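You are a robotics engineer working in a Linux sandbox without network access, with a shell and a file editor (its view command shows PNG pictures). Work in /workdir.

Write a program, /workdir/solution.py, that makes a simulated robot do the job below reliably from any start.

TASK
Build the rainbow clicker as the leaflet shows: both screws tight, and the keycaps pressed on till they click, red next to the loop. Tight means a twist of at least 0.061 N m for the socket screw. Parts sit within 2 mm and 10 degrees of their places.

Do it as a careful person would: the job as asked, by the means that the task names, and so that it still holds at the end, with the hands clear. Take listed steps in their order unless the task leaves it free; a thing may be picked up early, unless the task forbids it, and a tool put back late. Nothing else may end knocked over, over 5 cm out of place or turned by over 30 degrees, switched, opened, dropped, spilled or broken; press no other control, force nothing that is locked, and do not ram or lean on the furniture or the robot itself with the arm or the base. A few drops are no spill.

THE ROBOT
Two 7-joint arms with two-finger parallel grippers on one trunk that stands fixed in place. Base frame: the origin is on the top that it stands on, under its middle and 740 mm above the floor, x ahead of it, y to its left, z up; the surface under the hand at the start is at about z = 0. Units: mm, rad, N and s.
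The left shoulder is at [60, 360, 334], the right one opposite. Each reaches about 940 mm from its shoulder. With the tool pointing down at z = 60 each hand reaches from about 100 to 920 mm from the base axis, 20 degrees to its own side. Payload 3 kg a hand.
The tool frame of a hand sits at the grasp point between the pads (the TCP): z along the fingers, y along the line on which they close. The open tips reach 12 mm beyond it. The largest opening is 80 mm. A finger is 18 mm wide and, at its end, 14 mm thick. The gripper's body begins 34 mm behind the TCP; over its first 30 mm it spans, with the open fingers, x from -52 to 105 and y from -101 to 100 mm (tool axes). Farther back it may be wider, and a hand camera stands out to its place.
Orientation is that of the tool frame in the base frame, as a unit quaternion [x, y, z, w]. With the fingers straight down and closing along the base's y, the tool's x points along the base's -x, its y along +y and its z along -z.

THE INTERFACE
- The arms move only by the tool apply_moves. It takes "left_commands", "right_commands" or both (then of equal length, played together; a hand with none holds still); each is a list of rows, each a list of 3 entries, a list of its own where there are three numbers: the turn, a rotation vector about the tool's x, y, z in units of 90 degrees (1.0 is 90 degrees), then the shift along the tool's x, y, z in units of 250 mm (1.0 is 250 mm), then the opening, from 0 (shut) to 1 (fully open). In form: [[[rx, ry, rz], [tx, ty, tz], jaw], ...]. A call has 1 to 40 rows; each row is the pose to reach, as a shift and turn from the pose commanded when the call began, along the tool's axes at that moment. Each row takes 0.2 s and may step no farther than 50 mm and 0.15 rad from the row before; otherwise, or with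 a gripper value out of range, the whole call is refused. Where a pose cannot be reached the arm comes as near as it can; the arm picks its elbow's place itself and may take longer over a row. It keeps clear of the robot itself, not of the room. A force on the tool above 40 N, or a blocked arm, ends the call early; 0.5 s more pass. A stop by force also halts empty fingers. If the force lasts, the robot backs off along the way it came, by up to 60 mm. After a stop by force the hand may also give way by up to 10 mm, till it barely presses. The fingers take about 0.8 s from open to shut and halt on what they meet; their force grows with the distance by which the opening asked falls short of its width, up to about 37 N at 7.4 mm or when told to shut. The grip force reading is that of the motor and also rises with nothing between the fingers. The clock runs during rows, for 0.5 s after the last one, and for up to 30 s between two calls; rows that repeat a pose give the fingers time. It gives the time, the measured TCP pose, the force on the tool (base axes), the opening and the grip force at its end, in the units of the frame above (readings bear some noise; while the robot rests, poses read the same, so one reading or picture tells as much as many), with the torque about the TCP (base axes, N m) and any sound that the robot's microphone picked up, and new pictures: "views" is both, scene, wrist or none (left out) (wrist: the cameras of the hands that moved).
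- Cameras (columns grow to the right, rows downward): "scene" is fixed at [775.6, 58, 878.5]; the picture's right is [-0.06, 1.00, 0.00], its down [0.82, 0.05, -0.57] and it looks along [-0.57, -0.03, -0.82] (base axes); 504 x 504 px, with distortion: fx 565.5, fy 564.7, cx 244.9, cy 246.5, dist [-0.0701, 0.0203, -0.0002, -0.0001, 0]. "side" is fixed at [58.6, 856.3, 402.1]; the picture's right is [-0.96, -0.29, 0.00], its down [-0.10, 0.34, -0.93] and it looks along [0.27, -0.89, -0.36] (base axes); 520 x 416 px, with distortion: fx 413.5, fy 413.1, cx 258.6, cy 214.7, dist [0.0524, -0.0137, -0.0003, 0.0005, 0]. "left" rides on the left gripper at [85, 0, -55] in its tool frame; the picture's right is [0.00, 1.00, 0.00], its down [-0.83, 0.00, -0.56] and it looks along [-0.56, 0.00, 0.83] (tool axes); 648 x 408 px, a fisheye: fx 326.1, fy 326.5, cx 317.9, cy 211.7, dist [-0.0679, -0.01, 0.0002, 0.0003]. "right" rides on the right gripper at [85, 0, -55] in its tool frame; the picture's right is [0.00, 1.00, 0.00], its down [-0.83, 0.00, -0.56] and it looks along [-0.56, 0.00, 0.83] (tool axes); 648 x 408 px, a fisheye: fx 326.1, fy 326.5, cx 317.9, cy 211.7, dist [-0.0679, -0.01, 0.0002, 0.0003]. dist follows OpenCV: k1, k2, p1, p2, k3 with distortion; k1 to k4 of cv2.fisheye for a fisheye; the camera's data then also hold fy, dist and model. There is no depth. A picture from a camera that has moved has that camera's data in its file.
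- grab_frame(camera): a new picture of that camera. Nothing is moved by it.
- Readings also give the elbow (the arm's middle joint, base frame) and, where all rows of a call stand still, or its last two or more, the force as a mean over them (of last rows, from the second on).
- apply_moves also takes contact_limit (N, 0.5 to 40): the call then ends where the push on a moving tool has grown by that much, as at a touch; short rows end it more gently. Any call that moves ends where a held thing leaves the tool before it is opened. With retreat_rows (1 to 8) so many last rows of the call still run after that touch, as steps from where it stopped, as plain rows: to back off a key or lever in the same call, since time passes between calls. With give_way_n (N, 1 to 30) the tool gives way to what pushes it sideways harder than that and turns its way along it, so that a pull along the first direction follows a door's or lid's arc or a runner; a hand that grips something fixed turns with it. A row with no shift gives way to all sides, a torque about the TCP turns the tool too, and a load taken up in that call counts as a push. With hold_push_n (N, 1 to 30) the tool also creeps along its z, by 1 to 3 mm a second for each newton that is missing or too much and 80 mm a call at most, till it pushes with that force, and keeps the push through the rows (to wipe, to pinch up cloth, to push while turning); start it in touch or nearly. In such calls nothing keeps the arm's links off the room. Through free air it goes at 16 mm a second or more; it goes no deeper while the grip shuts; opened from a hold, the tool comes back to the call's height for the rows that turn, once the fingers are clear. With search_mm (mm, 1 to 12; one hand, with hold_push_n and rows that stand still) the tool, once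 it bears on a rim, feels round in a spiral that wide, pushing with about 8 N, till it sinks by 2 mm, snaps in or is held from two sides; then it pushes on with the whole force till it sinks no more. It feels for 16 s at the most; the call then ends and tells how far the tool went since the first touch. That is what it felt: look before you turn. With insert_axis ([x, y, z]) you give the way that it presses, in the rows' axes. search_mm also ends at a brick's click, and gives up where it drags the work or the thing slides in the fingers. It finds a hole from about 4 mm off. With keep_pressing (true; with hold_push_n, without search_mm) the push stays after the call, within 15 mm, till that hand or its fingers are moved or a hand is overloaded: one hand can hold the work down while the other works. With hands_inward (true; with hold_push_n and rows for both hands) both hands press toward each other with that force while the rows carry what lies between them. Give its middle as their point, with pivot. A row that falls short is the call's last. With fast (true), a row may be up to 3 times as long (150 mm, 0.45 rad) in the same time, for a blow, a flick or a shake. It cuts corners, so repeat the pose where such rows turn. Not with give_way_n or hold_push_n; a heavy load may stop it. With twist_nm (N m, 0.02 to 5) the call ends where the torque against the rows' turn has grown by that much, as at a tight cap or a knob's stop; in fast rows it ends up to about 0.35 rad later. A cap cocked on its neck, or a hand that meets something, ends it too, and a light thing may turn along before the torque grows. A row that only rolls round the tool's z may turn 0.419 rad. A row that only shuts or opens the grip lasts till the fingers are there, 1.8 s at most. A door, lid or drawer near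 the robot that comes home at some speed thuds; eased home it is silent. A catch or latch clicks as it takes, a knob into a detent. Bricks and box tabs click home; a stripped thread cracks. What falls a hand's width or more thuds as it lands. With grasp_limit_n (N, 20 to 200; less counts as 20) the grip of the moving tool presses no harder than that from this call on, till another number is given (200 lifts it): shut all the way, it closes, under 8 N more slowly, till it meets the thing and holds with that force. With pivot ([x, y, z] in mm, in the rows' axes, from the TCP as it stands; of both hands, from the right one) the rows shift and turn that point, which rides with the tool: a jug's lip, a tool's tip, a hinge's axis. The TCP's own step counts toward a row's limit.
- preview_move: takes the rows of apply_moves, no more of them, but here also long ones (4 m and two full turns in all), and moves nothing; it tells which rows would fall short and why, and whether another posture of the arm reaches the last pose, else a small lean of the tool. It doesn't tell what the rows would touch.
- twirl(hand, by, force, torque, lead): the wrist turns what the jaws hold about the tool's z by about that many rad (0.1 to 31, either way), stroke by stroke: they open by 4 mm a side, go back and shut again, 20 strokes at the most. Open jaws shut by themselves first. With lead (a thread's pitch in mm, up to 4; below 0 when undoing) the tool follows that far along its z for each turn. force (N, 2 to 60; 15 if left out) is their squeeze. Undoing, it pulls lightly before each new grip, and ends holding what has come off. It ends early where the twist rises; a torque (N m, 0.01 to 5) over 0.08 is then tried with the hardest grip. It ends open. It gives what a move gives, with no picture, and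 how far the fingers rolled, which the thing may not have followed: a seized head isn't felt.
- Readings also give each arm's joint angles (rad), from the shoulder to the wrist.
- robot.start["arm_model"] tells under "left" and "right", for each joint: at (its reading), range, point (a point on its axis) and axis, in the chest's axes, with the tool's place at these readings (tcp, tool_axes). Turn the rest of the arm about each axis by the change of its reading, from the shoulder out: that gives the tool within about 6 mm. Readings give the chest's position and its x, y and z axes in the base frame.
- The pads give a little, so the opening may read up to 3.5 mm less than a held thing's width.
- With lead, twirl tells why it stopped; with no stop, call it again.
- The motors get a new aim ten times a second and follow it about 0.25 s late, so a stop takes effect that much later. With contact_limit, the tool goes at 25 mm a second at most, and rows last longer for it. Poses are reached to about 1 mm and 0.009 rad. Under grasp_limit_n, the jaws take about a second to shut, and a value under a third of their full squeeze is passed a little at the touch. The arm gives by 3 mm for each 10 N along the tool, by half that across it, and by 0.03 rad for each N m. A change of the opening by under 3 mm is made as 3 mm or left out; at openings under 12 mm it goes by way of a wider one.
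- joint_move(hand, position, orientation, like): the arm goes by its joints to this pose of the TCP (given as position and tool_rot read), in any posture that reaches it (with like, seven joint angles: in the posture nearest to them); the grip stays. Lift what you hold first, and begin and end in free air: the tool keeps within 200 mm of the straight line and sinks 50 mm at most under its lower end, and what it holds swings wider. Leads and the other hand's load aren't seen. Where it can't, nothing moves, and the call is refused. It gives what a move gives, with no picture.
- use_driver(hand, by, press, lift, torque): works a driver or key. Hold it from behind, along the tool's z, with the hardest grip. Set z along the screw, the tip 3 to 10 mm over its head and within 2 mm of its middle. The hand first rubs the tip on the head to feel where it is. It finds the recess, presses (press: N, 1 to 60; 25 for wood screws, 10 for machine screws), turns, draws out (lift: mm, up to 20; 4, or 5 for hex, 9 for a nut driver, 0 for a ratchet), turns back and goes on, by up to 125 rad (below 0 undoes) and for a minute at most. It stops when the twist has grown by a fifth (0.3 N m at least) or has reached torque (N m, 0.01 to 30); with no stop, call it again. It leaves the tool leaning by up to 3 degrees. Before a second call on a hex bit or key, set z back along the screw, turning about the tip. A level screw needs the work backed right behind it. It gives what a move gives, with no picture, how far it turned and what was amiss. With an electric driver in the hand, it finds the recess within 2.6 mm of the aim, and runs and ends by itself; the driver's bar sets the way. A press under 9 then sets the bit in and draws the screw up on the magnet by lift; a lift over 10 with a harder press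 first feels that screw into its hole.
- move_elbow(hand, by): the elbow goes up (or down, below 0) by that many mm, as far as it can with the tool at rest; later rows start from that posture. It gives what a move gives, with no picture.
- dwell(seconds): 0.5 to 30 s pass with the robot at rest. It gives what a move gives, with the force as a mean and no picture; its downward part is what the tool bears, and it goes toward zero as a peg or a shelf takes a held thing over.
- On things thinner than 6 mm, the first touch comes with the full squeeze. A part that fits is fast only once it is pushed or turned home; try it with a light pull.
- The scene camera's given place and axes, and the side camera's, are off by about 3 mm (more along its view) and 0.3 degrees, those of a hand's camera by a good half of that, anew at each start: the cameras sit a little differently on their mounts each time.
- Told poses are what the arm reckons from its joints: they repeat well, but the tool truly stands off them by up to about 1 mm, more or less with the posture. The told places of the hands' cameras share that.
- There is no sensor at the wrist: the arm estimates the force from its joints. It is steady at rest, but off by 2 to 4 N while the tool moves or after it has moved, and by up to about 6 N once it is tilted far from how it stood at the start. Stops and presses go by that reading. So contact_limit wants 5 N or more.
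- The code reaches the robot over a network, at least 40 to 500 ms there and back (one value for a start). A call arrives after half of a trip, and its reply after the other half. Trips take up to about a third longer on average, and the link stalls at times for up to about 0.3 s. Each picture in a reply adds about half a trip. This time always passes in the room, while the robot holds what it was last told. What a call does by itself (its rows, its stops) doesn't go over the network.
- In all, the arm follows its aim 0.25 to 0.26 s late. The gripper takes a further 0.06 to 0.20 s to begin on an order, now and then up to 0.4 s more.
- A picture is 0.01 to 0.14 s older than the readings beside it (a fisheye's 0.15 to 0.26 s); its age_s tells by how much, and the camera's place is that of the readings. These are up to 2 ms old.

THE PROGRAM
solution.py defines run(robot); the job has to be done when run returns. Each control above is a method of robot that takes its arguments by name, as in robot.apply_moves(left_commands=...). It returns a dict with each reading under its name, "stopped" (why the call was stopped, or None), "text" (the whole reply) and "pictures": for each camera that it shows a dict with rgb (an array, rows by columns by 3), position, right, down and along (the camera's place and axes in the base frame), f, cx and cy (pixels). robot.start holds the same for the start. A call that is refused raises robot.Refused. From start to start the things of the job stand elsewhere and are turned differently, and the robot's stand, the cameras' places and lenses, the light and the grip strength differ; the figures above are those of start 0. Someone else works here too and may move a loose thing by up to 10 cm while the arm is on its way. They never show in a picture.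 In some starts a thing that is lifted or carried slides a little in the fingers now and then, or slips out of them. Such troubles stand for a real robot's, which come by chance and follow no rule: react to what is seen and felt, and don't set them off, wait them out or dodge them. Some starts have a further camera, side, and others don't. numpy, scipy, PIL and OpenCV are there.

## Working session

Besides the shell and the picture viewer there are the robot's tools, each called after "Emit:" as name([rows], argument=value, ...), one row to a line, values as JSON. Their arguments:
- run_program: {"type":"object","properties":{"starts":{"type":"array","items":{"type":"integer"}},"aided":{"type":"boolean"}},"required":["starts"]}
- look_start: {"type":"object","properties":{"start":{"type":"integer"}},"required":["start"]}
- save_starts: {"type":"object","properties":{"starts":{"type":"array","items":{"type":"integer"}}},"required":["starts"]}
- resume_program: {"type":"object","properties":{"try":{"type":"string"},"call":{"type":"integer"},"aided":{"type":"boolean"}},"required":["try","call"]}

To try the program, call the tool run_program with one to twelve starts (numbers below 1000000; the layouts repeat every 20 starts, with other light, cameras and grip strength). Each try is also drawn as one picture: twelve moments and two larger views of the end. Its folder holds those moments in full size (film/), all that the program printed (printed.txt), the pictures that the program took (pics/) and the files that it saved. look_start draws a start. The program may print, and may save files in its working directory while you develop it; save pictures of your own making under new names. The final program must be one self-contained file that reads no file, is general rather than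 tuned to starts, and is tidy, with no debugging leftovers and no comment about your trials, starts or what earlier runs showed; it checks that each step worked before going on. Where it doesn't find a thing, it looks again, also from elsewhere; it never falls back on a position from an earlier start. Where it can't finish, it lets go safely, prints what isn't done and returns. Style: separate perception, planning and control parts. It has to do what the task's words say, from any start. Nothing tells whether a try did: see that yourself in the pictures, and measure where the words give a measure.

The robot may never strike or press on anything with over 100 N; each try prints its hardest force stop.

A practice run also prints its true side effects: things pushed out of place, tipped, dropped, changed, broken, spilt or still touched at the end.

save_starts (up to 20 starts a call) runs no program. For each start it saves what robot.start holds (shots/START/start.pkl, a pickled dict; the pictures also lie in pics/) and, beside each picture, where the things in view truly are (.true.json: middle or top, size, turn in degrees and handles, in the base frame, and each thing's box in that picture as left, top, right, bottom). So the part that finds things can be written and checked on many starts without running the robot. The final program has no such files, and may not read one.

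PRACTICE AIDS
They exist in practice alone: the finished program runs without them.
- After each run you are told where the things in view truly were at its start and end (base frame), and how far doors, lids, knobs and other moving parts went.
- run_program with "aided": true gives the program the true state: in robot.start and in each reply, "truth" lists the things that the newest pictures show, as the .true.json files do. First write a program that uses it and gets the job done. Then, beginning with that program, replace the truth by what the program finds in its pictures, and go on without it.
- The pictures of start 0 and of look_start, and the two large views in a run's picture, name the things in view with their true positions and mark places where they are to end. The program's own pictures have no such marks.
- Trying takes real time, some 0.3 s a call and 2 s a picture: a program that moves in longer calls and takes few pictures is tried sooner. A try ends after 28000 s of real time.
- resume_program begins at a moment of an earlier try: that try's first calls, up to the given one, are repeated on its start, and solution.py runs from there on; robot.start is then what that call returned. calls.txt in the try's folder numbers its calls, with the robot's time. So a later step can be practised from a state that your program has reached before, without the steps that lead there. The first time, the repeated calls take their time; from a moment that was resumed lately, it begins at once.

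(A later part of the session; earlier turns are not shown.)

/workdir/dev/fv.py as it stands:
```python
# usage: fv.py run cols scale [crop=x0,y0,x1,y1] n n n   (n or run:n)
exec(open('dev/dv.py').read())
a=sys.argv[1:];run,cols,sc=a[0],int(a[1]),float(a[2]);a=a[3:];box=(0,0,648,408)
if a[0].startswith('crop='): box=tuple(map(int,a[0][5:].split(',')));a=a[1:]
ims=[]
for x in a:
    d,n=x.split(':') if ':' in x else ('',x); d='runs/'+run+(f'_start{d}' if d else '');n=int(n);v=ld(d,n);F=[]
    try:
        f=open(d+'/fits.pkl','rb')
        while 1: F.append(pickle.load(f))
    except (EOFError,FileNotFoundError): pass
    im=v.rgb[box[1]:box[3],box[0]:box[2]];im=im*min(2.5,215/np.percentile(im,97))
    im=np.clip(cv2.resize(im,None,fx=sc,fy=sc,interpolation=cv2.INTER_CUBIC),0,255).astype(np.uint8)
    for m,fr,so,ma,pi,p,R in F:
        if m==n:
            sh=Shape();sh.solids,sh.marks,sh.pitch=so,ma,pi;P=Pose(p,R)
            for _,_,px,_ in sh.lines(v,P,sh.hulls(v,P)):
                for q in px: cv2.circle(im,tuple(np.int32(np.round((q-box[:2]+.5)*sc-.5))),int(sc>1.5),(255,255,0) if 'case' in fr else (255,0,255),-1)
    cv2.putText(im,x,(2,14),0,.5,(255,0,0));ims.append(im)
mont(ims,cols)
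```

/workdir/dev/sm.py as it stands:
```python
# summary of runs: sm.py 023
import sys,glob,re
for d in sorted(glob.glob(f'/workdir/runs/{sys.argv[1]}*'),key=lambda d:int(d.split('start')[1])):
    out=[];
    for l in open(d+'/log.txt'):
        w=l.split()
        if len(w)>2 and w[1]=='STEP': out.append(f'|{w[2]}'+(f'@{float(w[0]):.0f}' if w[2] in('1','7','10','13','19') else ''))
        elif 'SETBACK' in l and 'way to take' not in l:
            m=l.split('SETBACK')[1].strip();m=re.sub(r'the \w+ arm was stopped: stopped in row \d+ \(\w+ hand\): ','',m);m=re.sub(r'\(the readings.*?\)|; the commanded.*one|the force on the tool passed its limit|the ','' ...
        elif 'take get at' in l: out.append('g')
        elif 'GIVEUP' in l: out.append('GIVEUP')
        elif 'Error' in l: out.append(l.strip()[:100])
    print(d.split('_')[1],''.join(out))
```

Emit:
run_program(starts=[0,1,7,14,19,298], aided=true)

```text
start 0: the program ran to its end; ended at 889 s after 549 calls; force stops 0; side effects: none; picture: runs/061_start0/film.png
truly, at the start (base frame, mm): key switch middle [167.0, 190.0, 7.0], turned 40.0 degrees; key switch middle [200.0, 234.0, 17.0], turned 102.0 degrees; key switch middle [284.0, 280.0, 17.0], turned -49.0 degrees; key switch middle [480.0, 0.0, 9.0], turned -30.0 degrees; key switch middle [438.0, 57.0, 17.0], turned -90.0 degrees; key switch middle [205.0, 395.0, 9.0], turned 9.0 degrees; top plate middle [362.0, 36.0, 20.0], turned -85.0 degrees; keycap middle [354.0, -165.0, 14.0], turned -75.0 degrees; keycap middle [164.0, -239.0, 6.0], turned 135.0 degrees; keycap middle [382.0, -122.0, 14.0], turned 134.0 degrees; keycap middle [310.0, -105.0, 14.0], turned 29.0 degrees; keycap middle [358.0, -210.0, 14.0],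 turned -68.0 degrees; keycap middle [224.0, -198.0, 12.0], turned -34.0 degrees; socket screw middle [378.0, 210.0, 11.0], turned -95.0 degrees; socket screw middle [403.0, 140.0, 11.0], turned -94.0 degrees; hex screwdriver middle [427.0, -194.0, 60.0], turned -85.0 degrees
truly, at the end (base frame, mm): key switch middle [167.0, 190.0, 7.0], turned 40.0 degrees; key switch middle [200.0, 234.0, 17.0], turned 102.0 degrees; key switch middle [266.0, 93.0, 28.0], turned 5.0 degrees; key switch middle [480.0, 0.0, 9.0], turned -30.0 degrees; key switch middle [438.0, 57.0, 17.0], turned -90.0 degrees; key switch middle [205.0, 395.0, 9.0], turned 9.0 degrees; top plate middle [272.0, 28.0, 28.0], turned -85.0 degrees; keycap middle [354.0, -165.0, 14.0], turned -75.0 degrees; keycap middle [164.0, -239.0, 6.0], turned 135.0 degrees; keycap middle [382.0, -122.0, 14.0], turned 134.0 degrees; keycap middle [310.0, -105.0, 14.0], turned 29.0 degrees; keycap middle [358.0, -210.0, 14.0], turned -68.0 degrees; keycap middle [224.0, -198.0, 12.0], turned -33.0 degrees; socket screw middle [264.0, 122.0, 32.0], turned -121.0 degrees; socket screw middle [280.0, -66.0, 32.0], turned 40.0 degrees; yellow t-shirt middle [422.0, 480.0, 33.0], its own corners (two of the hem, then the upper outer ends) [[434.0, 415.0, 1.0], [425.0, 463.0, 1.0], [518.0, 522.0, 1.0], [354.0, 420.0, 1.0]], the middle of its top edge [428.0, 559.0, 1.0], 19% lying open
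The clicker is built.

start 1: the program ran to its end; ended at 837 s after 536 calls; force stops 0; side effects: none; picture: runs/061_start1/film.png
truly, at the start (base frame, mm): key switch middle [174.0, 74.0, 4.0], turned -131.0 degrees; key switch middle [125.0, 240.0, 4.0], turned -46.0 degrees; key switch middle [285.0, 281.0, 1.0], turned -85.0 degrees; key switch middle [405.0, -86.0, 12.0], turned -108.0 degrees; key switch middle [312.0, 118.0, 12.0], turned -81.0 degrees; key switch middle [240.0, 215.0, 12.0], turned 101.0 degrees; top plate middle [338.0, -17.0, 15.0], turned -93.0 degrees; keycap middle [302.0, -215.0, 9.0], turned -83.0 degrees; keycap middle [155.0, -286.0, 1.0], turned 3.0 degrees; keycap middle [305.0, -170.0, 9.0], turned -90.0 degrees; keycap middle [76.0, -53.0, 1.0], turned -117.0 degrees; keycap middle [300.0, -260.0, 9.0], turned -76.0 degrees; keycap middle [257.0, -236.0, 9.0], turned 173.0 degrees; socket screw middle [402.0, 126.0, 6.0], turned -102.0 degrees; socket screw middle [380.0, 95.0, 6.0], turned -68.0 degrees; clicker leaflet middle [581.0, 72.0, 127.0], turned -98.0 degrees
truly, at the end (base frame, mm): key switch middle [174.0, 74.0, 4.0], turned -131.0 degrees; key switch middle [125.0, 240.0, 4.0], turned -46.0 degrees; key switch middle [285.0, 281.0, 1.0], turned -85.0 degrees; key switch middle [251.0, 53.0, 23.0], turned 177.0 degrees; key switch middle [312.0, 118.0, 12.0], turned -81.0 degrees; key switch middle [239.0, 215.0, 12.0], turned 101.0 degrees; top plate middle [247.0, -12.0, 23.0], turned -93.0 degrees; keycap middle [302.0, -215.0, 9.0], turned -83.0 degrees; keycap middle [155.0, -286.0, 1.0], turned 3.0 degrees; keycap middle [305.0, -170.0, 9.0], turned -90.0 degrees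; keycap middle [76.0, -53.0, 1.0], turned -117.0 degrees; keycap middle [300.0, -260.0, 9.0], turned -76.0 degrees; keycap middle [257.0, -236.0, 9.0], turned 173.0 degrees; socket screw middle [243.0, -106.0, 27.0], turned 90.0 degrees; socket screw middle [253.0, 82.0, 27.0], turned 57.0 degrees; folded yellow t-shirt middle [431.0, -464.0, 34.0], turned -92.0 degrees
The clicker is built.

start 7: the program ran to its end; ended at 1347 s after 902 calls; force stops 0; side effects: none; picture: runs/061_start7/film.png
truly, at the start (base frame, mm): key switch middle [241.0, 243.0, 17.0], turned -72.0 degrees; key switch middle [288.0, 385.0, 9.0], turned 133.0 degrees; key switch middle [179.0, 222.0, 6.0], turned -111.0 degrees; key switch middle [461.0, 65.0, 6.0], turned -15.0 degrees; key switch middle [455.0, 25.0, 6.0], turned 46.0 degrees; key switch middle [248.0, 374.0, 9.0], turned -175.0 degrees; top plate middle [339.0, 28.0, 19.0], turned -94.0 degrees; keycap middle [290.0, -170.0, 14.0], turned -85.0 degrees; keycap middle [239.0, -241.0, 11.0], turned -9.0 degrees; keycap middle [303.0, -125.0, 14.0], turned -91.0 degrees; keycap middle [180.0, -144.0, 14.0], turned 52.0 degrees; keycap middle [284.0, -245.0, 12.0], turned -49.0 degrees; keycap middle [244.0, -166.0, 14.0], turned -105.0 degrees; socket screw middle [415.0, 251.0, 11.0], turned -149.0 degrees; socket screw middle [349.0, 209.0, 11.0], turned -92.0 degrees; hex screwdriver middle [366.0, -210.0, 60.0], turned -94.0 degrees
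truly, at the end (base frame, mm): key switch middle [256.0, 99.0, 28.0], turned -4.0 degrees; key switch middle [288.0, 385.0, 9.0], turned 133.0 degrees; key switch middle [179.0, 222.0, 6.0], turned -111.0 degrees; key switch middle [461.0, 65.0, 6.0], turned -15.0 degrees; key switch middle [455.0, 25.0, 6.0], turned 46.0 degrees; key switch middle [248.0, 374.0, 9.0], turned -175.0 degrees; top plate middle [250.0, 34.0, 28.0], turned -95.0 degrees; keycap middle [290.0, -170.0, 14.0], turned -85.0 degrees; keycap middle [239.0, -241.0, 11.0], turned -6.0 degrees; keycap middle [303.0, -125.0, 14.0], turned -91.0 degrees; keycap middle [180.0, -144.0, 14.0], turned 52.0 degrees; keycap middle [284.0, -246.0, 11.0], turned -49.0 degrees; keycap middle [244.0, -166.0, 14.0], turned -105.0 degrees; socket screw middle [244.0, -60.0, 32.0], turned -94.0 degrees; socket screw middle [258.0, 128.0, 32.0], turned -106.0 degrees; folded yellow t-shirt middle [421.0, -422.0, 38.0], turned -93.0 degrees
GIVEUP 4
The clicker is built.

start 14: the program ran to its end; ended at 1462 s after 770 calls; force stops 0; side effects: none; picture: runs/061_start14/film.png
truly, at the start (base frame, mm): key switch middle [123.0, 144.0, 1.0], turned -127.0 degrees; key switch middle [181.0, 210.0, 9.0], turned 112.0 degrees; key switch middle [173.0, 260.0, 9.0], turned -117.0 degrees; key switch middle [382.0, 139.0, 9.0], turned 177.0 degrees; key switch middle [428.0, 191.0, 1.0], turned 170.0 degrees; key switch middle [160.0, 159.0, 1.0], turned -3.0 degrees; top plate middle [329.0, 32.0, 11.0], turned -87.0 degrees; keycap middle [314.0, -169.0, 6.0], turned -77.0 degrees; keycap middle [258.0, -245.0, 5.0], turned -32.0 degrees; keycap middle [312.0, -124.0, 6.0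], turned -84.0 degrees; keycap middle [175.0, -124.0, 2.0], turned -161.0 degrees; keycap middle [316.0, -214.0, 6.0], turned -70.0 degrees; keycap middle [259.0, -172.0, 6.0], turned -98.0 degrees; socket screw middle [329.0, 206.0, 3.0], turned -61.0 degrees; socket screw middle [433.0, 130.0, -5.0], turned -178.0 degrees; clicker leaflet middle [576.0, -25.0, 124.0], turned -87.0 degrees
truly, at the end (base frame, mm): key switch middle [123.0, 144.0, 1.0], turned -127.0 degrees; key switch middle [176.0, 209.0, 9.0], turned 113.0 degrees; key switch middle [168.0, 260.0, 9.0], turned -116.0 degrees; key switch middle [231.0, 92.0, 20.0], turned 4.0 degrees; key switch middle [428.0, 191.0, 1.0], turned 170.0 degrees; key switch middle [159.0, 159.0, 1.0], turned -2.0 degrees; top plate middle [236.0, 27.0, 20.0], turned -85.0 degrees; keycap middle [312.0, -169.0, 6.0], turned -77.0 degrees; keycap middle [258.0, -246.0, 5.0], turned -31.0 degrees; keycap middle [310.0, -124.0, 6.0], turned -84.0 degrees; keycap middle [173.0, -125.0, 2.0], turned -164.0 degrees; keycap middle [315.0, -214.0, 6.0], turned -70.0 degrees; keycap middle [257.0, -172.0, 6.0], turned -98.0 degrees; socket screw middle [212.0, 136.0, 8.0], turned 151.0 degrees; socket screw middle [244.0, -66.0, 25.0], turned -146.0 degrees; yellow t-shirt middle [401.0, 474.0, 21.0], its own corners (two of the hem, then the upper outer ends) [[416.0, 408.0, -7.0], [409.0, 456.0, -7.0], [503.0, 513.0, -8.0], [336.0, 415.0, -8.0]], the middle of its top edge [415.0, 556.0, -7.0], 20% lying open
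GIVEUP 3
The clicker is built.

start 19: the program ran to its end; ended at 540 s after 373 calls; force stops 0; side effects: none; picture: runs/061_start19/film.png
truly, at the start (base frame, mm): key switch middle [167.0, 113.0, 2.0], turned -107.0 degrees; key switch middle [284.0, 184.0, 10.0], turned -11.0 degrees; key switch middle [232.0, 304.0, 2.0], turned -139.0 degrees; key switch middle [431.0, -46.0, 2.0], turned 166.0 degrees; key switch middle [375.0, -10.0, 10.0], turned -19.0 degrees; key switch middle [173.0, 203.0, 2.0], turned -6.0 degrees; top plate middle [326.0, 12.0, 13.0], turned -95.0 degrees; keycap middle [307.0, -186.0, 7.0], turned -119.0 degrees; keycap middle [214.0, -269.0, -1.0], turned 127.0 degrees; keycap middle [289.0, -141.0, 7.0], turned -92.0 degrees; keycap middle [157.0, -119.0, 5.0], turned 138.0 degrees; keycap middle [285.0, -262.0, 5.0], turned 0.0 degrees; keycap middle [230.0, -181.0, 7.0], turned -106.0 degrees; socket screw middle [439.0, 230.0, 1.0], turned 24.0 degrees; socket screw middle [432.0, 72.0, -4.0], turned 150.0 degrees; hex screwdriver middle [352.0, -226.0, 53.0], turned -95.0 degrees
truly, at the end (base frame, mm): key switch middle [167.0, 113.0, 2.0], turned -107.0 degrees; key switch middle [284.0, 184.0, 10.0], turned -11.0 degrees; key switch middle [232.0, 304.0, 2.0], turned -139.0 degrees; key switch middle [431.0, -46.0, 2.0], turned 166.0 degrees; key switch middle [242.0, 84.0, 21.0], turned -95.0 degrees; key switch middle [173.0, 203.0, 2.0], turned -6.0 degrees; top plate middle [237.0, 18.0, 21.0], turned -95.0 degrees; keycap middle [307.0, -186.0, 7.0], turned -119.0 degrees; keycap middle [214.0, -269.0, -1.0], turned 127.0 degrees; keycap middle [289.0, -141.0, 7.0], turned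 -92.0 degrees; keycap middle [157.0, -119.0, 5.0], turned 138.0 degrees; keycap middle [285.0, -262.0, 5.0], turned -2.0 degrees; keycap middle [230.0, -181.0, 7.0], turned -106.0 degrees; socket screw middle [229.0, -75.0, 25.0], turned -113.0 degrees; socket screw middle [244.0, 113.0, 25.0], turned 15.0 degrees; folded yellow t-shirt middle [406.0, -438.0, 32.0], turned -93.0 degrees
The clicker is built.

start 298: the program ran to its end; ended at 444 s after 313 calls; force stops 0; side effects: none; picture: runs/061_start298/film.png
truly, at the start (base frame, mm): key switch middle [289.0, 251.0, 7.0], turned -68.0 degrees; key switch middle [39.0, 129.0, 7.0], turned -16.0 degrees; key switch middle [168.0, 110.0, 15.0], turned -67.0 degrees; key switch middle [386.0, 69.0, 15.0], turned 62.0 degrees; key switch middle [415.0, -133.0, 15.0], turned 135.0 degrees; key switch middle [135.0, 275.0, 7.0], turned 56.0 degrees; top plate middle [334.0, -53.0, 17.0], turned -83.0 degrees; keycap middle [332.0, -255.0, 12.0], turned -73.0 degrees; keycap middle [224.0, -303.0, 12.0], turned -57.0 degrees; keycap middle [327.0, -210.0, 12.0], turned -80.0 degrees; keycap middle [197.0, -233.0, 9.0], turned -83.0 degrees; keycap middle [337.0, -299.0, 12.0], turned -66.0 degrees; keycap middle [277.0, -261.0, 12.0], turned -94.0 degrees; socket screw middle [394.0, 150.0, 9.0], turned -59.0 degrees; socket screw middle [319.0, 102.0, 9.0], turned -163.0 degrees; hex screwdriver middle [406.0, -281.0, 58.0], turned -83.0 degrees
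truly, at the end (base frame, mm): key switch middle [289.0, 251.0, 7.0], turned -68.0 degrees; key switch middle [39.0, 129.0, 7.0], turned -16.0 degrees; key switch middle [168.0, 110.0, 15.0], turned -67.0 degrees; key switch middle [237.0, 1.0, 26.0], turned 7.0 degrees; key switch middle [415.0, -133.0, 15.0], turned 135.0 degrees; key switch middle [135.0, 275.0, 7.0], turned 56.0 degrees; top plate middle [245.0, -63.0, 26.0], turned -83.0 degrees; keycap middle [332.0, -255.0, 12.0], turned -73.0 degrees; keycap middle [224.0, -303.0, 12.0], turned -57.0 degrees; keycap middle [327.0, -210.0, 12.0], turned -80.0 degrees; keycap middle [197.0, -233.0, 9.0], turned -83.0 degrees; keycap middle [337.0, -299.0, 12.0], turned -66.0 degrees; keycap middle [277.0, -261.0, 12.0], turned -94.0 degrees; socket screw middle [256.0, -157.0, 30.0], turned 26.0 degrees; socket screw middle [233.0, 30.0, 30.0], turned -78.0 degrees; folded yellow t-shirt middle [500.0, -479.0, 36.0], turned -82.0 degrees
The clicker is built.
```

```bash
cd /workdir && python dev/sm.py 061 | cut -c1-1200; grep -A70 -m1 "TOPPLE" runs/061_start14/log.txt | grep -v "fit_case\|preview no" | cut -c1-170
```

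```text
start0 |0|0|1@109|2|3g[screw does not stand in its hole v40]g|4g[screw does not sit in its place v66][screw does not stand in its hole v72]++++++|5
start1 |0|0|1@108|2|3g[screw is no longer where it was v39]g[screw does not stand in its hole v56]g|4[screw does not sit in its place v91]|5
start7 |0|0|1@91|2|3[screw does not stand in its hole v38]g|4g[screw does not stand in its hole v77][found no way to get at screw v152]+++[cannot get at screw v152]GIVEUP|5
start14 |0|0|1@102|2|3[screw does not stand in its hole v38]g[held thing left tool v54][found no way to get at screw v60]+++[cannot get at screw v60]+++++++++++++++++++++++++GIVEUP|4[found no way to get at screw v106]+++[cannot get at screw v106]++++++++++g[case is not where it was v164]|5
start19 |0|0|1@97|2|3g|4g[screw does not stand in its hole v55]g|5
start298 |0|0|1@98|2|3|4g|5
 243.4 TOPPLE [ 3.66 -2.98  0.  ]
 251.4     screw_lean [34] [ 4.24 -3.76 -4.48] TRUE [ 4.  -3.1  7.3] y-92.0 t0
 253.0   take see the screw left c0 [234.    75.28  62.91] y90.0 t150.0 [ 0.2  0.3  0.8  2.6 -0.6  0.9  0. ] cpu0.1
 256.8   take see the screw left c27 [228.92  75.1   83.58] y-0.0 t165.0 [-0.6  0.5  1.4  2.8 -0.7  0.5 -1.8] cpu0.5
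 257.6     screw_lean [35, 36] [ 5.2  -3.42 -0.44] TRUE [ 3.9 -3.7  7.3] y-92.0 t0
 257.6     shank_shows False
 257.6    elbow [-0.64  0.52  1.35  2.8  -0.68  0.55 -1.77] [-0.33  0.12  1.27  2.83  0.23  0.44 -2.41]
 272.8   take straighten the screw right c-49 [234.06 120.65  39.58] y-87.3 t180.0 [-1.  -0.6  2.3  2.3  0.9  0.6 -1. ] cpu0.2
 279.3     grip 7.4 [-0.4  0.3  2.7] 29.5
 284.3   take see the screw right c2 [278.88  75.65  62.91] y180.0 t150.0 [-1.3 -0.7  2.2  2.1  1.1  1.2  0.2] cpu0.1
 294.0   take see the screw right c3 [234.06 100.65  80.28] y90.0 t180.0 [-0.1  1.   1.3  2.3 -1.3  1.  -2.7] cpu0.4
 294.8     screw_lean [37, 38] None TRUE [-18.3  14.9 -15.7] y150.0 t180
 294.8 SETBACK the screw does not stand in its hole v38
 296.9    elbow [-0.16  1.01  1.35  2.32 -1.26  1.04 -2.7 ] [ 1.14  0.24  0.07  2.43 -0.03  0.47 -3.48]
 305.2   take see the screw right c2 [240.91  65.4   73.23] y150.0 t165.0 [ 1.6  0.3 -0.5  2.5  0.9  0.5  0.9] cpu0.2
 306.0     screw_lean [39] None TRUE [-18.3  14.9 -15.7] y150.0 t180
 316.6   take see the screw left c2 [302.78 133.6   50.03] y150.0 t135.0 [-0.   0.5  0.7  2.4 -0.2  1.1  0.3] cpu0.1
 317.4     screw_lean [40] None TRUE [-18.3  14.9 -15.7] y150.0 t180
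 323.2   take see the screw left c23 [231.81 125.55  83.58] y-60.0 t165.0 [-0.8  0.6  1.5  2.8 -0.9  0.8 -2.6] cpu0.2
 324.0     screw_lean [41] None TRUE [-18.3  14.9 -15.7] y150.0 t180
 324.0    elbow [-0.78  0.59  1.49  2.81 -0.95  0.85 -2.57] [-0.92  0.11  1.79  2.88 -0.28  0.56 -3.04]
 345.0   take see the screw right c23 [274.17 150.12  80.28] y150.0 t180.0 [-1.  -0.7  2.2  2.1  0.9  0.7  1.1] cpu0.6
 345.8     screw_lean [42] None TRUE [-18.3  14.9 -15.7] y150.0 t180
 347.3   take see the screw right c2 [240.91  65.4   73.23] y150.0 t165.0 [-1.1 -0.5  2.3  2.4  1.1  0.7  0.8] cpu0.1
 353.3   take see the screw right c3 [224.35 103.83  80.28] y60.0 t180.0 [-1.3 -0.4  2.6  2.4  0.5  0.5 -3.3] cpu0.1
 355.8   take see the screw right c8 [214.35  76.15  80.28] y-0.0 t180.0 [-1.  -0.4  2.3  2.5  0.7  0.5 -2.4] cpu0.1
 356.6   fit screw [43, 44, 45] [241.55 134.24  25.34] y-119.3 t80.0 s0.12 True TRUE [-21.5   9.  -18.8] y150.0 t180
 362.9   take see the screw right c39 [189.35 101.15  80.28] y90.0 t180.0 [ 0.2  0.6  1.   2.4 -0.9  0.6 -2.8] cpu0.1
 363.7   fit screw [43, 44, 45, 46] [241.53 134.25  25.34] y-118.6 t80.0 s0.08 True TRUE [-21.6   9.  -18.8] y150.0 t180
 371.8   take see the screw right c5 [428.82  81.03  50.57] y150.0 t180.0 [ 0.9  0.6 -0.1  2.1  0.1  0.5  1.4] cpu0.1
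 377.5   take see the screw right c5 [394.18 101.03  50.57] y-30.0 t180.0 [ 0.5  0.6  0.4  2.1 -0.5  0.5 -1.3] cpu0.2
 380.5   take see the screw right c6 [385.03 135.18  50.57] y60.0 t180.0 [ 0.3  0.8  0.7  2.  -0.8  0.7 -2.7] cpu0.1
 381.3   fit screw [47, 48, 49] [425.58 130.04  -6.16] y0.7 t80.0 s0.37 True TRUE [-0.9 -0.1 -0.3] y-178.0 t80
 381.3 SETBACK found no way to take the screw v49
 393.1   take get at the screw left c115 [439.76 130.22   4.12] y-179.3 t180.0 [ 0.1  0.4  0.3  2.5 -0.6  0.3  1. ] cpu0.1
 393.9     pick v50 d [ 0.88  0.04 -0.  ] [-0.8  0.   0.1] ag0.46 es0.63 TRUE [ 0.  -0.2 -0.3] y-178.0 t80
 401.8     press 2.5 went 1.0 to 3.63 [-0.3 -0.4  3.4] 19.8
 403.7     grip 7.1 [0.1 1.1 3.8] 29.2
 410.4   take lay the screw down left c11 [390.    25.62  12.42] y90.0 t180.0 [-0.   0.5  0.7  2.4 -0.9  0.4 -0.2] cpu1.2
 413.8     press 4 went 4.2 to 12.53 [ 0.6 -0.5  1.6] 6.8
 417.4     grip 0.0 [-0.6 -1.  -1. ] 22.7
 419.0   take see the screw left c1 [391.2   -4.13  51.93] y90.0 t165.0 [ 0.2  0.6  0.7  2.2 -0.8  0.8 -0.2] cpu0.1
 422.5   take see the screw left c5 [431.02   0.45  58.98] y-150.0 t180.0 [ 0.4  0.5  0.4  2.3 -0.4  0.4  1.6] cpu0.1
 429.0   take see the screw left c20 [386.8   31.96  62.28] y-30.0 t165.0 [-0.4  0.9  1.1  2.3 -0.9  1.  -2.3] cpu0.1
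 429.8   fit screw [51, 52, 53] [390.5   40.29   1.84] y-90.7 t80.0 s0.42 True TRUE [ 0.6 -0.  -0.3] y34.0 t80
 429.8    elbow [-0.39  0.85  1.11  2.27 -0.89  0.98 -2.3 ] [ 0.52  0.39  0.24  2.33 -0.04  0.69 -2.88]
 434.3   take take the screw left c6 [390.3   24.52  15.09] y-90.7 t150.0 [ 0.7  0.5  0.2  2.1 -0.6  1.  -3.4] cpu0.0
 435.1     pick v54 d [ 0.94 -0.4   0.  ] [-2.7  0.   0.5] ag0.40 es0.78 TRUE [ 0.6  0.9 -0.3] y34.0 t80
 439.8     press 2.5 went 1.1 to 14.73 [-0.1  1.7  5.8] 20.1
 441.8     grip 7.1 [0.5 0.8 1.6] 29.5
 450.9    STOP left the held thing left the tool None [ 2.  -0.1  1.8] 0.0
 450.9 SETBACK the left arm was stopped: stopped in row 3 (left hand): the held thing left the tool; the commanded pose is now the measured one v54
 451.7     grip 0.0 [ 1.8 -0.1  2. ] 22.6
 455.8   take see the screw left c0 [313.94  76.3   46.29] y150.0 t150.0 [ 0.9  0.4 -0.1  2.4  0.2  0.9  0.1] cpu0.1
 462.3   take see the screw left c25 [233.61  80.62  66.96] y-60.0 t165.0 [ 0.6  0.1  0.4  2.8 -0.1  0.5 -3.1] cpu0.4
 465.5   take see the screw left c27 [293.22 140.23  66.96] y-30.0 t165.0 [ 0.5  0.1  0.3  2.8  0.1  0.5 -3. ] cpu0.2
 466.3   fit screw [55, 56, 57] [258.46  97.89   1.84] y89.2 t80.0 s0.40 True TRUE [ 0.4 -0.2 -0.3] y167.0 t80
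 466.3 SETBACK found no way to take the screw v57
 472.7   take see the screw left c0 [238.76  96.33  41.2 ] y120.0 t150.0 [ 0.9  0.3  0.1  2.6 -0.1  0.8  0. ] cpu0.5
 486.3   take see the screw right c25 [171.35 130.06  61.88] y90.0 t165.0 [ 0.9  0.5  0.4  2.2 -0.3  0.8 -3.1] cpu2.1
 492.6   take see the screw right c25 [221.43  90.15  61.88] y180.0 t165.0 [ 2.   0.4 -0.7  2.5  0.1  0.2  1.3] cpu0.2
 493.4   fit screw [58, 59, 60] [216.23 136.41  16.37] y-175.5 t180.0 s0.33 True TRUE [-0.2 -0.4  0. ] y150.0 t180
 493.4 SETBACK found no way to take the screw v60
 493.4 SETBACK found no way to get at the screw v60
 493.4 SETBACK found no way to get at the screw v60
 493.4 SETBACK found no way to get at the screw v60
 493.4 SETBACK found no way to get at the screw v60
 493.4 SETBACK cannot get at the screw v60
 536.3   take see the screw left c0 [303.41 107.74  41.21] y180.0 t150.0 [-0.   0.4  0.6  2.6  0.1  0.7  0.5] cpu0.1
```

```bash
cd /workdir && grep -B6 -m1 "no way to get at" runs/061_start7/log.txt | cut -c1-170; grep "fit screw" runs/061_start14/log.txt | tail -22 | cut -c1-150; python dev/fv.py 061 3 0.66 14:58 14:59 14:60 7:150 7:151 7:152
```

```text
 945.3 SETBACK found no way to take the screw v149
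 949.7   take see the screw right c18 [ 342.3  -375.     92.65] y180.0 t150.0 [-1.1  0.1  1.   2.7 -0.1  0.9  0.1] cpu0.4
 953.8   take see the screw right c32 [ 362.47 -297.67  101.09] y120.0 t165.0 [-0.9 -0.2  1.1  2.9  0.8  0.6  0.5] cpu1.2
 960.0   take see the screw right c57 [ 356.71 -350.85   97.99] y30.0 t165.0 [-0.6 -0.1  0.7  2.9 -0.1  0.6 -3.5] cpu0.3
 960.8   fit screw [150, 151, 152] [ 291.48 -343.09    2.18] y1.2 t80.0 s0.32 True TRUE [-55.7 282.9  28.4] y-94.0 t19
 960.8 SETBACK found no way to take the screw v152
 960.8 SETBACK found no way to get at the screw v152
 493.4   fit screw [58, 59, 60] [216.23 136.41  16.37] y-175.5 t180.0 s0.33 True TRUE [-0.2 -0.4  0. ] y150.0 t180
 820.5   fit screw [76, 77, 78] [168.84 275.4    1.84] y73.2 t80.0 s0.06 True TRUE [  44.8 -147.3    4.7] y150.0 t180
 831.8   fit screw [79, 80, 81] [141.52 455.77  -6.16] y-13.6 t80.0 s0.15 True TRUE [  66.4 -317.8   12.7] y150.0 t180
 838.1   fit screw [79, 80, 81, 82] [140.6  454.78  -6.16] y-3.1 t80.0 s0.24 True TRUE [  67.1 -318.3   12.7] y150.0 t180
 855.0   fit screw [83, 84, 85] [229.84 303.07  -6.16] y5.3 t80.0 s-0.02 True TRUE [ -22.1 -167.8   12.7] y150.0 t180
 868.9   fit screw [86, 87, 88] [325.36 413.26  -6.16] y-18.7 t80.0 s0.03 True TRUE [-117.2 -274.6   12.7] y150.0 t180
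 889.9   fit screw [89, 90, 91] [436.81 459.97   6.27] y67.7 t125.9 s0.13 False TRUE [-218.8 -317.5    6.7] y150.0 t180
 895.0   fit screw [89, 90, 91, 92] [434.12 463.27  -6.16] y-63.9 t80.0 s0.03 True TRUE [-221.8 -319.8   12.7] y150.0 t180
 908.3   fit screw [93, 94, 95] [324.6  415.46   8.67] y44.3 t143.2 s-0.00 False TRUE [-105.8 -275.3    6.1] y150.0 t180
 954.4   fit screw [104, 105, 106] [258.35  98.13   1.84] y86.9 t80.0 s0.38 True TRUE [ 0.2 -0.4 -0.3] y167.0 t80
1077.0   fit screw [113, 114, 115] [397.12 349.32  -6.16] y104.6 t80.0 s-0.06 True TRUE [-179.  -221.3   12.7] y150.0 t180
1104.0   fit screw [119, 120, 121] [402.98 489.97  -6.16] y162.8 t80.0 s-0.10 True TRUE [-179.1 -356.4   12.7] y150.0 t180
1117.7   fit screw [122, 123, 124] [449.42 511.01  -6.16] y-118.4 t80.0 s-0.06 True TRUE [-229.5 -367.7   12.7] y150.0 t180
1185.1   fit screw [128, 129, 130] [348.85 493.19  -6.16] y100.4 t80.0 s-0.03 True TRUE [-131.4 -365.3   12.7] y150.0 t180
1199.5   fit screw [131, 132, 133] [508.8  502.1   -2.17] y165.0 t63.6 s0.10 False TRUE [-286.4 -370.1    6.4] y150.0 t180
1236.5   fit screw [137, 138, 139] [485.84 549.88  -4.45] y137.1 t72.5 s0.23 False TRUE [-262.6 -417.3    9.9] y150.0 t180
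1241.7   fit screw [137, 138, 139, 140] [485.62 549.93  -3.43] y140.2 t77.6 s0.24 False TRUE [-262.2 -417.4    9.6] y150.0 t180
1253.1   fit screw [141, 142, 143] [447.58 522.77  -8.14] y71.7 t50.6 s0.18 False TRUE [-234.5 -392.6   10.8] y150.0 t180
1260.9   fit screw [141, 142, 143, 144] [477.37 532.08   3.61] y34.6 t92.6 s0.04 False TRUE [-254.  -400.2    4.8] y150.0 t180
1275.6   fit screw [145, 146, 147] [464.47 442.94  -6.16] y57.3 t80.0 s-0.06 True TRUE [-209.9 -343.9    7.7] y167.0 t80
1320.0   fit screw [156, 157, 158] [259.04  98.37   1.84] y89.9 t80.0 s0.38 True TRUE [-0.1 -0.6 -0.3] y167.0 t80
1385.4   fit screw [160, 161, 162] [393.12  16.26   1.84] y107.5 t80.0 s0.36 True TRUE [-0.6 -0.2 -0.3] y165.0 t80
```

View /workdir/pics/a.png

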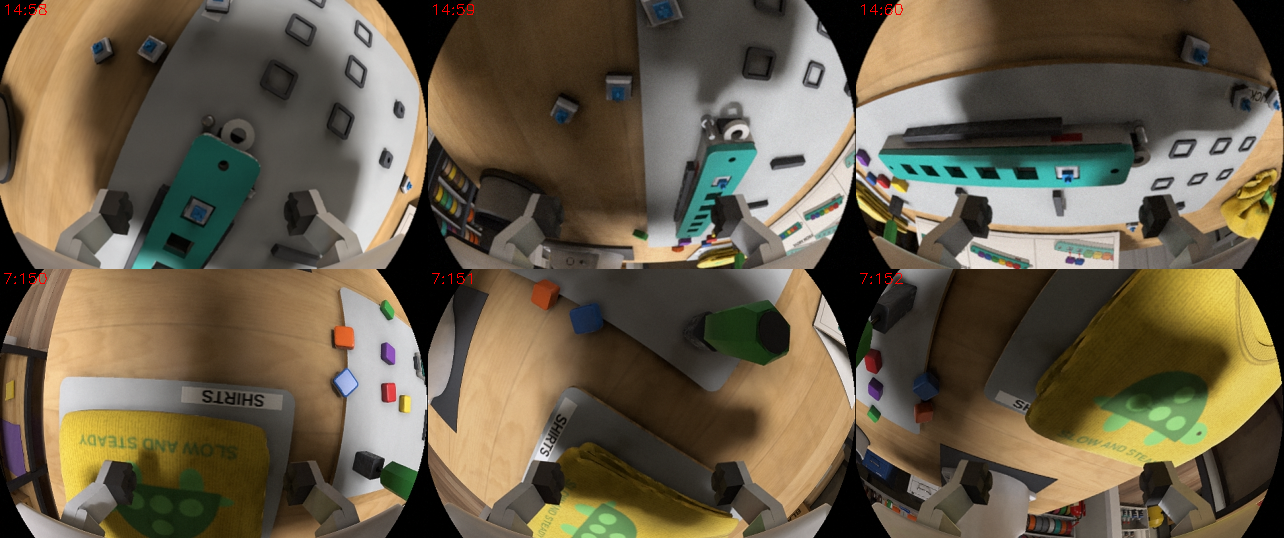

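```bash
cd /workdir && grep -A400 "STEP 4" runs/061_start7/log.txt | grep -v "fit_case\|preview no\|take see\|elbow\|change True" | cut -c1-150 | sed -n 12,75p; python dev/fv.py 061 3 0.66 7:72 7:73 7:74 7:75 7:76 7:77
```

```text
 494.5   take take the screw left c36 [350.92  26.65  23.43] y-30.0 t150.0 [-1.8 -0.6  2.6  2.2  0.5  1.1 -3.2] cpu0.0
 495.3     pick v69 d [ 0.23  0.09 -0.  ] [ 0.4  0.  -0.1] ag0.53 es0.71 TRUE [ 0.4  0.7 -0.6] y-129.0 t80
 500.0     press 2.5 went 1.7 to 14.29 [ 0.3 -1.6  5.8] 20.4
 501.9     grip 7.2 [ 1.5 -1.6  5.1] 30.1
 510.2   take bring the screw to its place left c-9 [235.43 -66.61  49.9 ] y44.9 t130.3 [-1.  -0.7  2.4  2.2 -0.3  1.  -0.7] cpu0.3
 511.8     fit_hold v70 d [-0.05  0.02 -0.32] [-0. -0. -0.] ag0.60 es0.75 TRUE [1.6 0.5 0.3] y-85.0 t2
 512.9 TOPPLE [-5.99  0.31  0.  ]
 518.3     screw_lean [71] [-5.99 -0.05 -4.44] TRUE [-5.2  0.5  7. ] y-86.0 t0
 525.1     screw_lean [72, 73] [-6.08 -2.04  0.52] TRUE [-5.4  0.1  7. ] y-86.0 t0
 525.1     shank_shows False
 532.3   take straighten the screw left c-55 [241.43 -60.14  47.9 ] y-95.0 t180.0 [-0.   0.6  1.1  2.4 -1.1  0.6 -2.9] cpu0.3
 538.4     grip 7.2 [ 1.5 -1.6  2.4] 30.2
 554.6     screw_lean [74, 75] [ 4.25  5.56 -2.93] TRUE [2.6 1.7 0. ] y-95.0 t26
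 554.6     shank_shows False
 557.3   take straighten the screw left c-41 [241.35 -59.67  47.9 ] y-5.0 t180.0 [ 0.9  0.3  0.2  2.5 -0.2  0.3 -1.9] cpu0.0
 563.5     grip 7.0 [ 2.2 -2.1  1.4] 30.1
 571.5     screw_lean [76, 77] [ 4.36 -0.53  0.16] TRUE [ 2.6  0.4 -0. ] y-94.0 t19
 571.5     shank_shows False
 571.5 SETBACK the screw does not stand in its hole v77
 588.3   fit screw [78, 79, 80] [253.81 -62.3   48.46] y-2.0 t140.6 s0.28 False TRUE [ -4.6   1.3 -10. ] y-94.0 t19
 595.4   fit screw [78, 79, 80, 81] [240.46 -61.66  24.2 ] y19.4 t18.3 s0.27 False TRUE [ 1.   1.  -0.2] y-94.0 t19
 620.8   fit screw [85, 86, 87] [239.51 -21.8   33.67] y-93.2 t80.0 s0.13 True TRUE [  5.  -29.9  -3.1] y-94.0 t19
 626.2   fit screw [85, 86, 87, 88] [241.99 -39.65  33.67] y61.0 t80.0 s0.12 True TRUE [ -2.  -27.6  -3.1] y-94.0 t19
 640.5   fit screw [89, 90, 91] [248.68  -2.53  33.67] y179.0 t80.0 s0.08 True TRUE [  3.6 -57.6  -3.1] y-94.0 t19
 664.4   fit screw [92, 93, 94] [238.08 136.11  33.67] y4.7 t80.0 s0.09 True TRUE [11.7 -8.8 -3.1] y-106.0 t0
 685.1   fit screw [95, 96, 97] [247.68 -37.96  33.67] y163.5 t80.0 s0.03 True TRUE [  4.3 -24.4  -3.1] y-94.0 t19
 729.4   fit screw [106, 107, 108] [239.92 -58.45  24.58] y-13.4 t21.0 s0.30 False TRUE [ 1.2 -0.6 -0.4] y-94.0 t19
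 738.7   fit screw [106, 107, 108, 109] [244.84 -58.94  48.2 ] y179.3 t180.0 s0.27 True TRUE [-0.8 -1.1 -7.8] y-94.0 t19
 752.2   fit screw [110, 111, 112] [ 189.14 -137.3    10.18] y147.1 t80.0 s0.21 True TRUE [61.8 72.8 20.4] y-94.0 t19
 757.2   fit screw [110, 111, 112, 113] [ 187.78 -136.74   10.18] y151.4 t80.0 s0.14 True TRUE [63.5 72.8 20.4] y-94.0 t19
 773.3   fit screw [114, 115, 116] [239.41 -26.99  33.67] y-30.1 t80.0 s0.12 True TRUE [ -2.6 -28.9  -3.1] y-94.0 t19
 780.7   fit screw [114, 115, 116, 117] [265.57 -21.15  10.18] y-99.1 t80.0 s0.08 False TRUE [-20.3 -30.7  20.4] y-94.0 t19
 796.7   fit screw [118, 119, 120] [274.92 143.54  23.61] y11.4 t139.6 s0.22 False TRUE [-11.6 -14.2  14.8] y-106.0 t0
 802.6   fit screw [118, 119, 120, 121] [266.94 138.31   7.55] y10.8 t20.6 s0.12 False TRUE [-11.7 -11.4  16.6] y-106.0 t0
 877.0   fit screw [136, 137, 138] [ -24.79 -550.58    2.18] y-1.2 t80.0 s-0.01 True TRUE [260.5 490.8  28.4] y-94.0 t19
 894.0   fit screw [139, 140, 141] [ 492.79 -518.33    9.66] y-4.2 t78.3 s0.21 False TRUE [-256.7  460.6   20.6] y-94.0 t19
 898.9   fit screw [139, 140, 141, 142] [ 491.79 -522.92    8.34] y-6.7 t74.3 s0.21 False TRUE [-255.9  463.1   21.4] y-94.0 t19
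 937.9   fit screw [146, 147, 148] [ 306.9  -328.62   17.47] y35.7 t145.9 s0.32 False TRUE [-59.6 272.   21.5] y-94.0 t19
 945.3   fit screw [146, 147, 148, 149] [ 298.01 -347.02    5.97] y42.9 t81.1 s0.29 False TRUE [-56.3 279.   24.7] y-94.0 t19
 945.3 SETBACK found no way to take the screw v149
 960.8   fit screw [150, 151, 152] [ 291.48 -343.09    2.18] y1.2 t80.0 s0.32 True TRUE [-55.7 282.9  28.4] y-94.0 t19
 960.8 SETBACK found no way to take the screw v152
 960.8 SETBACK found no way to get at the screw v152
 960.8 SETBACK found no way to get at the screw v152
 960.8 SETBACK found no way to get at the screw v152
 960.8 SETBACK found no way to get at the screw v152
 960.8 SETBACK cannot get at the screw v152
1011.1   fit screw [153, 154, 155] [ 305.4  -344.83   18.11] y-74.5 t135.4 s0.22 False TRUE [-60.3 279.   19.9] y-94.0 t19
1017.1   fit screw [153, 154, 155, 156] [ 299.05 -341.97   18.77] y-119.3 t143.6 s0.19 False TRUE [-57.6 277.7  20. ] y-94.0 t19
1035.3   fit screw [157, 158, 159] [ 301.42 -329.46    2.18] y-102.2 t80.0 s0.13 True TRUE [-55.7 277.5  28.4] y-94.0 t19
1042.2   fit screw [157, 158, 159, 160] [ 299.63 -328.96    2.18] y-90.9 t80.0 s0.14 True TRUE [-55.5 277.2  28.4] y-94.0 t19
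1061.0   fit screw [161, 162, 163] [ 304.69 -355.97    1.55] y-120.0 t33.0 s0.15 False TRUE [-58.3 299.9  23.4] y-94.0 t19
1066.4   fit screw [161, 162, 163, 164] [ 294.53 -382.37    2.18] y73.7 t80.0 s0.21 True TRUE [-52.8 314.4  28.4] y-94.0 t19
1080.7   fit screw [165, 166, 167] [ 545.3  -315.32    2.18] y-13.5 t80.0 s0.01 True TRUE [-309.3  257.3   28.4] y-94.0 t19
1096.1   fit screw [168, 169, 170] [ 333.72 -463.7    17.39] y-1.2 t125.1 s-0.02 False TRUE [-82.8 403.7  19.4] y-94.0 t19
1111.0   fit screw [171, 172, 173] [ 502.   -422.17    2.18] y-28.8 t80.0 s0.03 True TRUE [-265.3  366.1   28.4] y-94.0 t19
1151.3   fit screw [182, 183, 184] [ 455.17 -545.59    2.18] y-11.2 t80.0 s-0.09 True TRUE [-219.3  487.2   28.4] y-94.0 t19
1166.9   fit screw [185, 186, 187] [ 291.78 -381.69    2.18] y-92.5 t80.0 s-0.20 True TRUE [-47.4 330.   28.4] y-94.0 t19
1178.0   fit screw [188, 189, 190] [ 324.49 -491.77    2.18] y0.6 t80.0 s-0.01 True TRUE [-88.8 431.7  28.4] y-94.0 t19
1199.3   fit screw [191, 192, 193] [ 299.3  -328.64    2.18] y-93.8 t80.0 s0.28 True TRUE [-54.7 276.9  28.4] y-94.0 t19
1210.8   fit screw [191, 192, 193, 194] [ 299.23 -328.91    2.18] y-94.3 t80.0 s0.25 True TRUE [-54.6 277.2  28.4] y-94.0 t19
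1290.1   fit screw [209, 210, 211] [544.17 436.22   2.18] y150.4 t80.0 s0.03 True TRUE [-279.  -312.3   28.4] y-106.0 t0
1307.7   fit screw [212, 213, 214] [ 71.1  450.65   2.18] y-6.4 t80.0 s0.08 True TRUE [ 178.7 -321.7   28.4] y-106.0 t0
1333.5   fit screw [215, 216, 217] [ 493.17 -110.38    2.18] y149.6 t80.0 s0.05 True TRUE [-242.    46.2   28.4] y-94.0 t19
```

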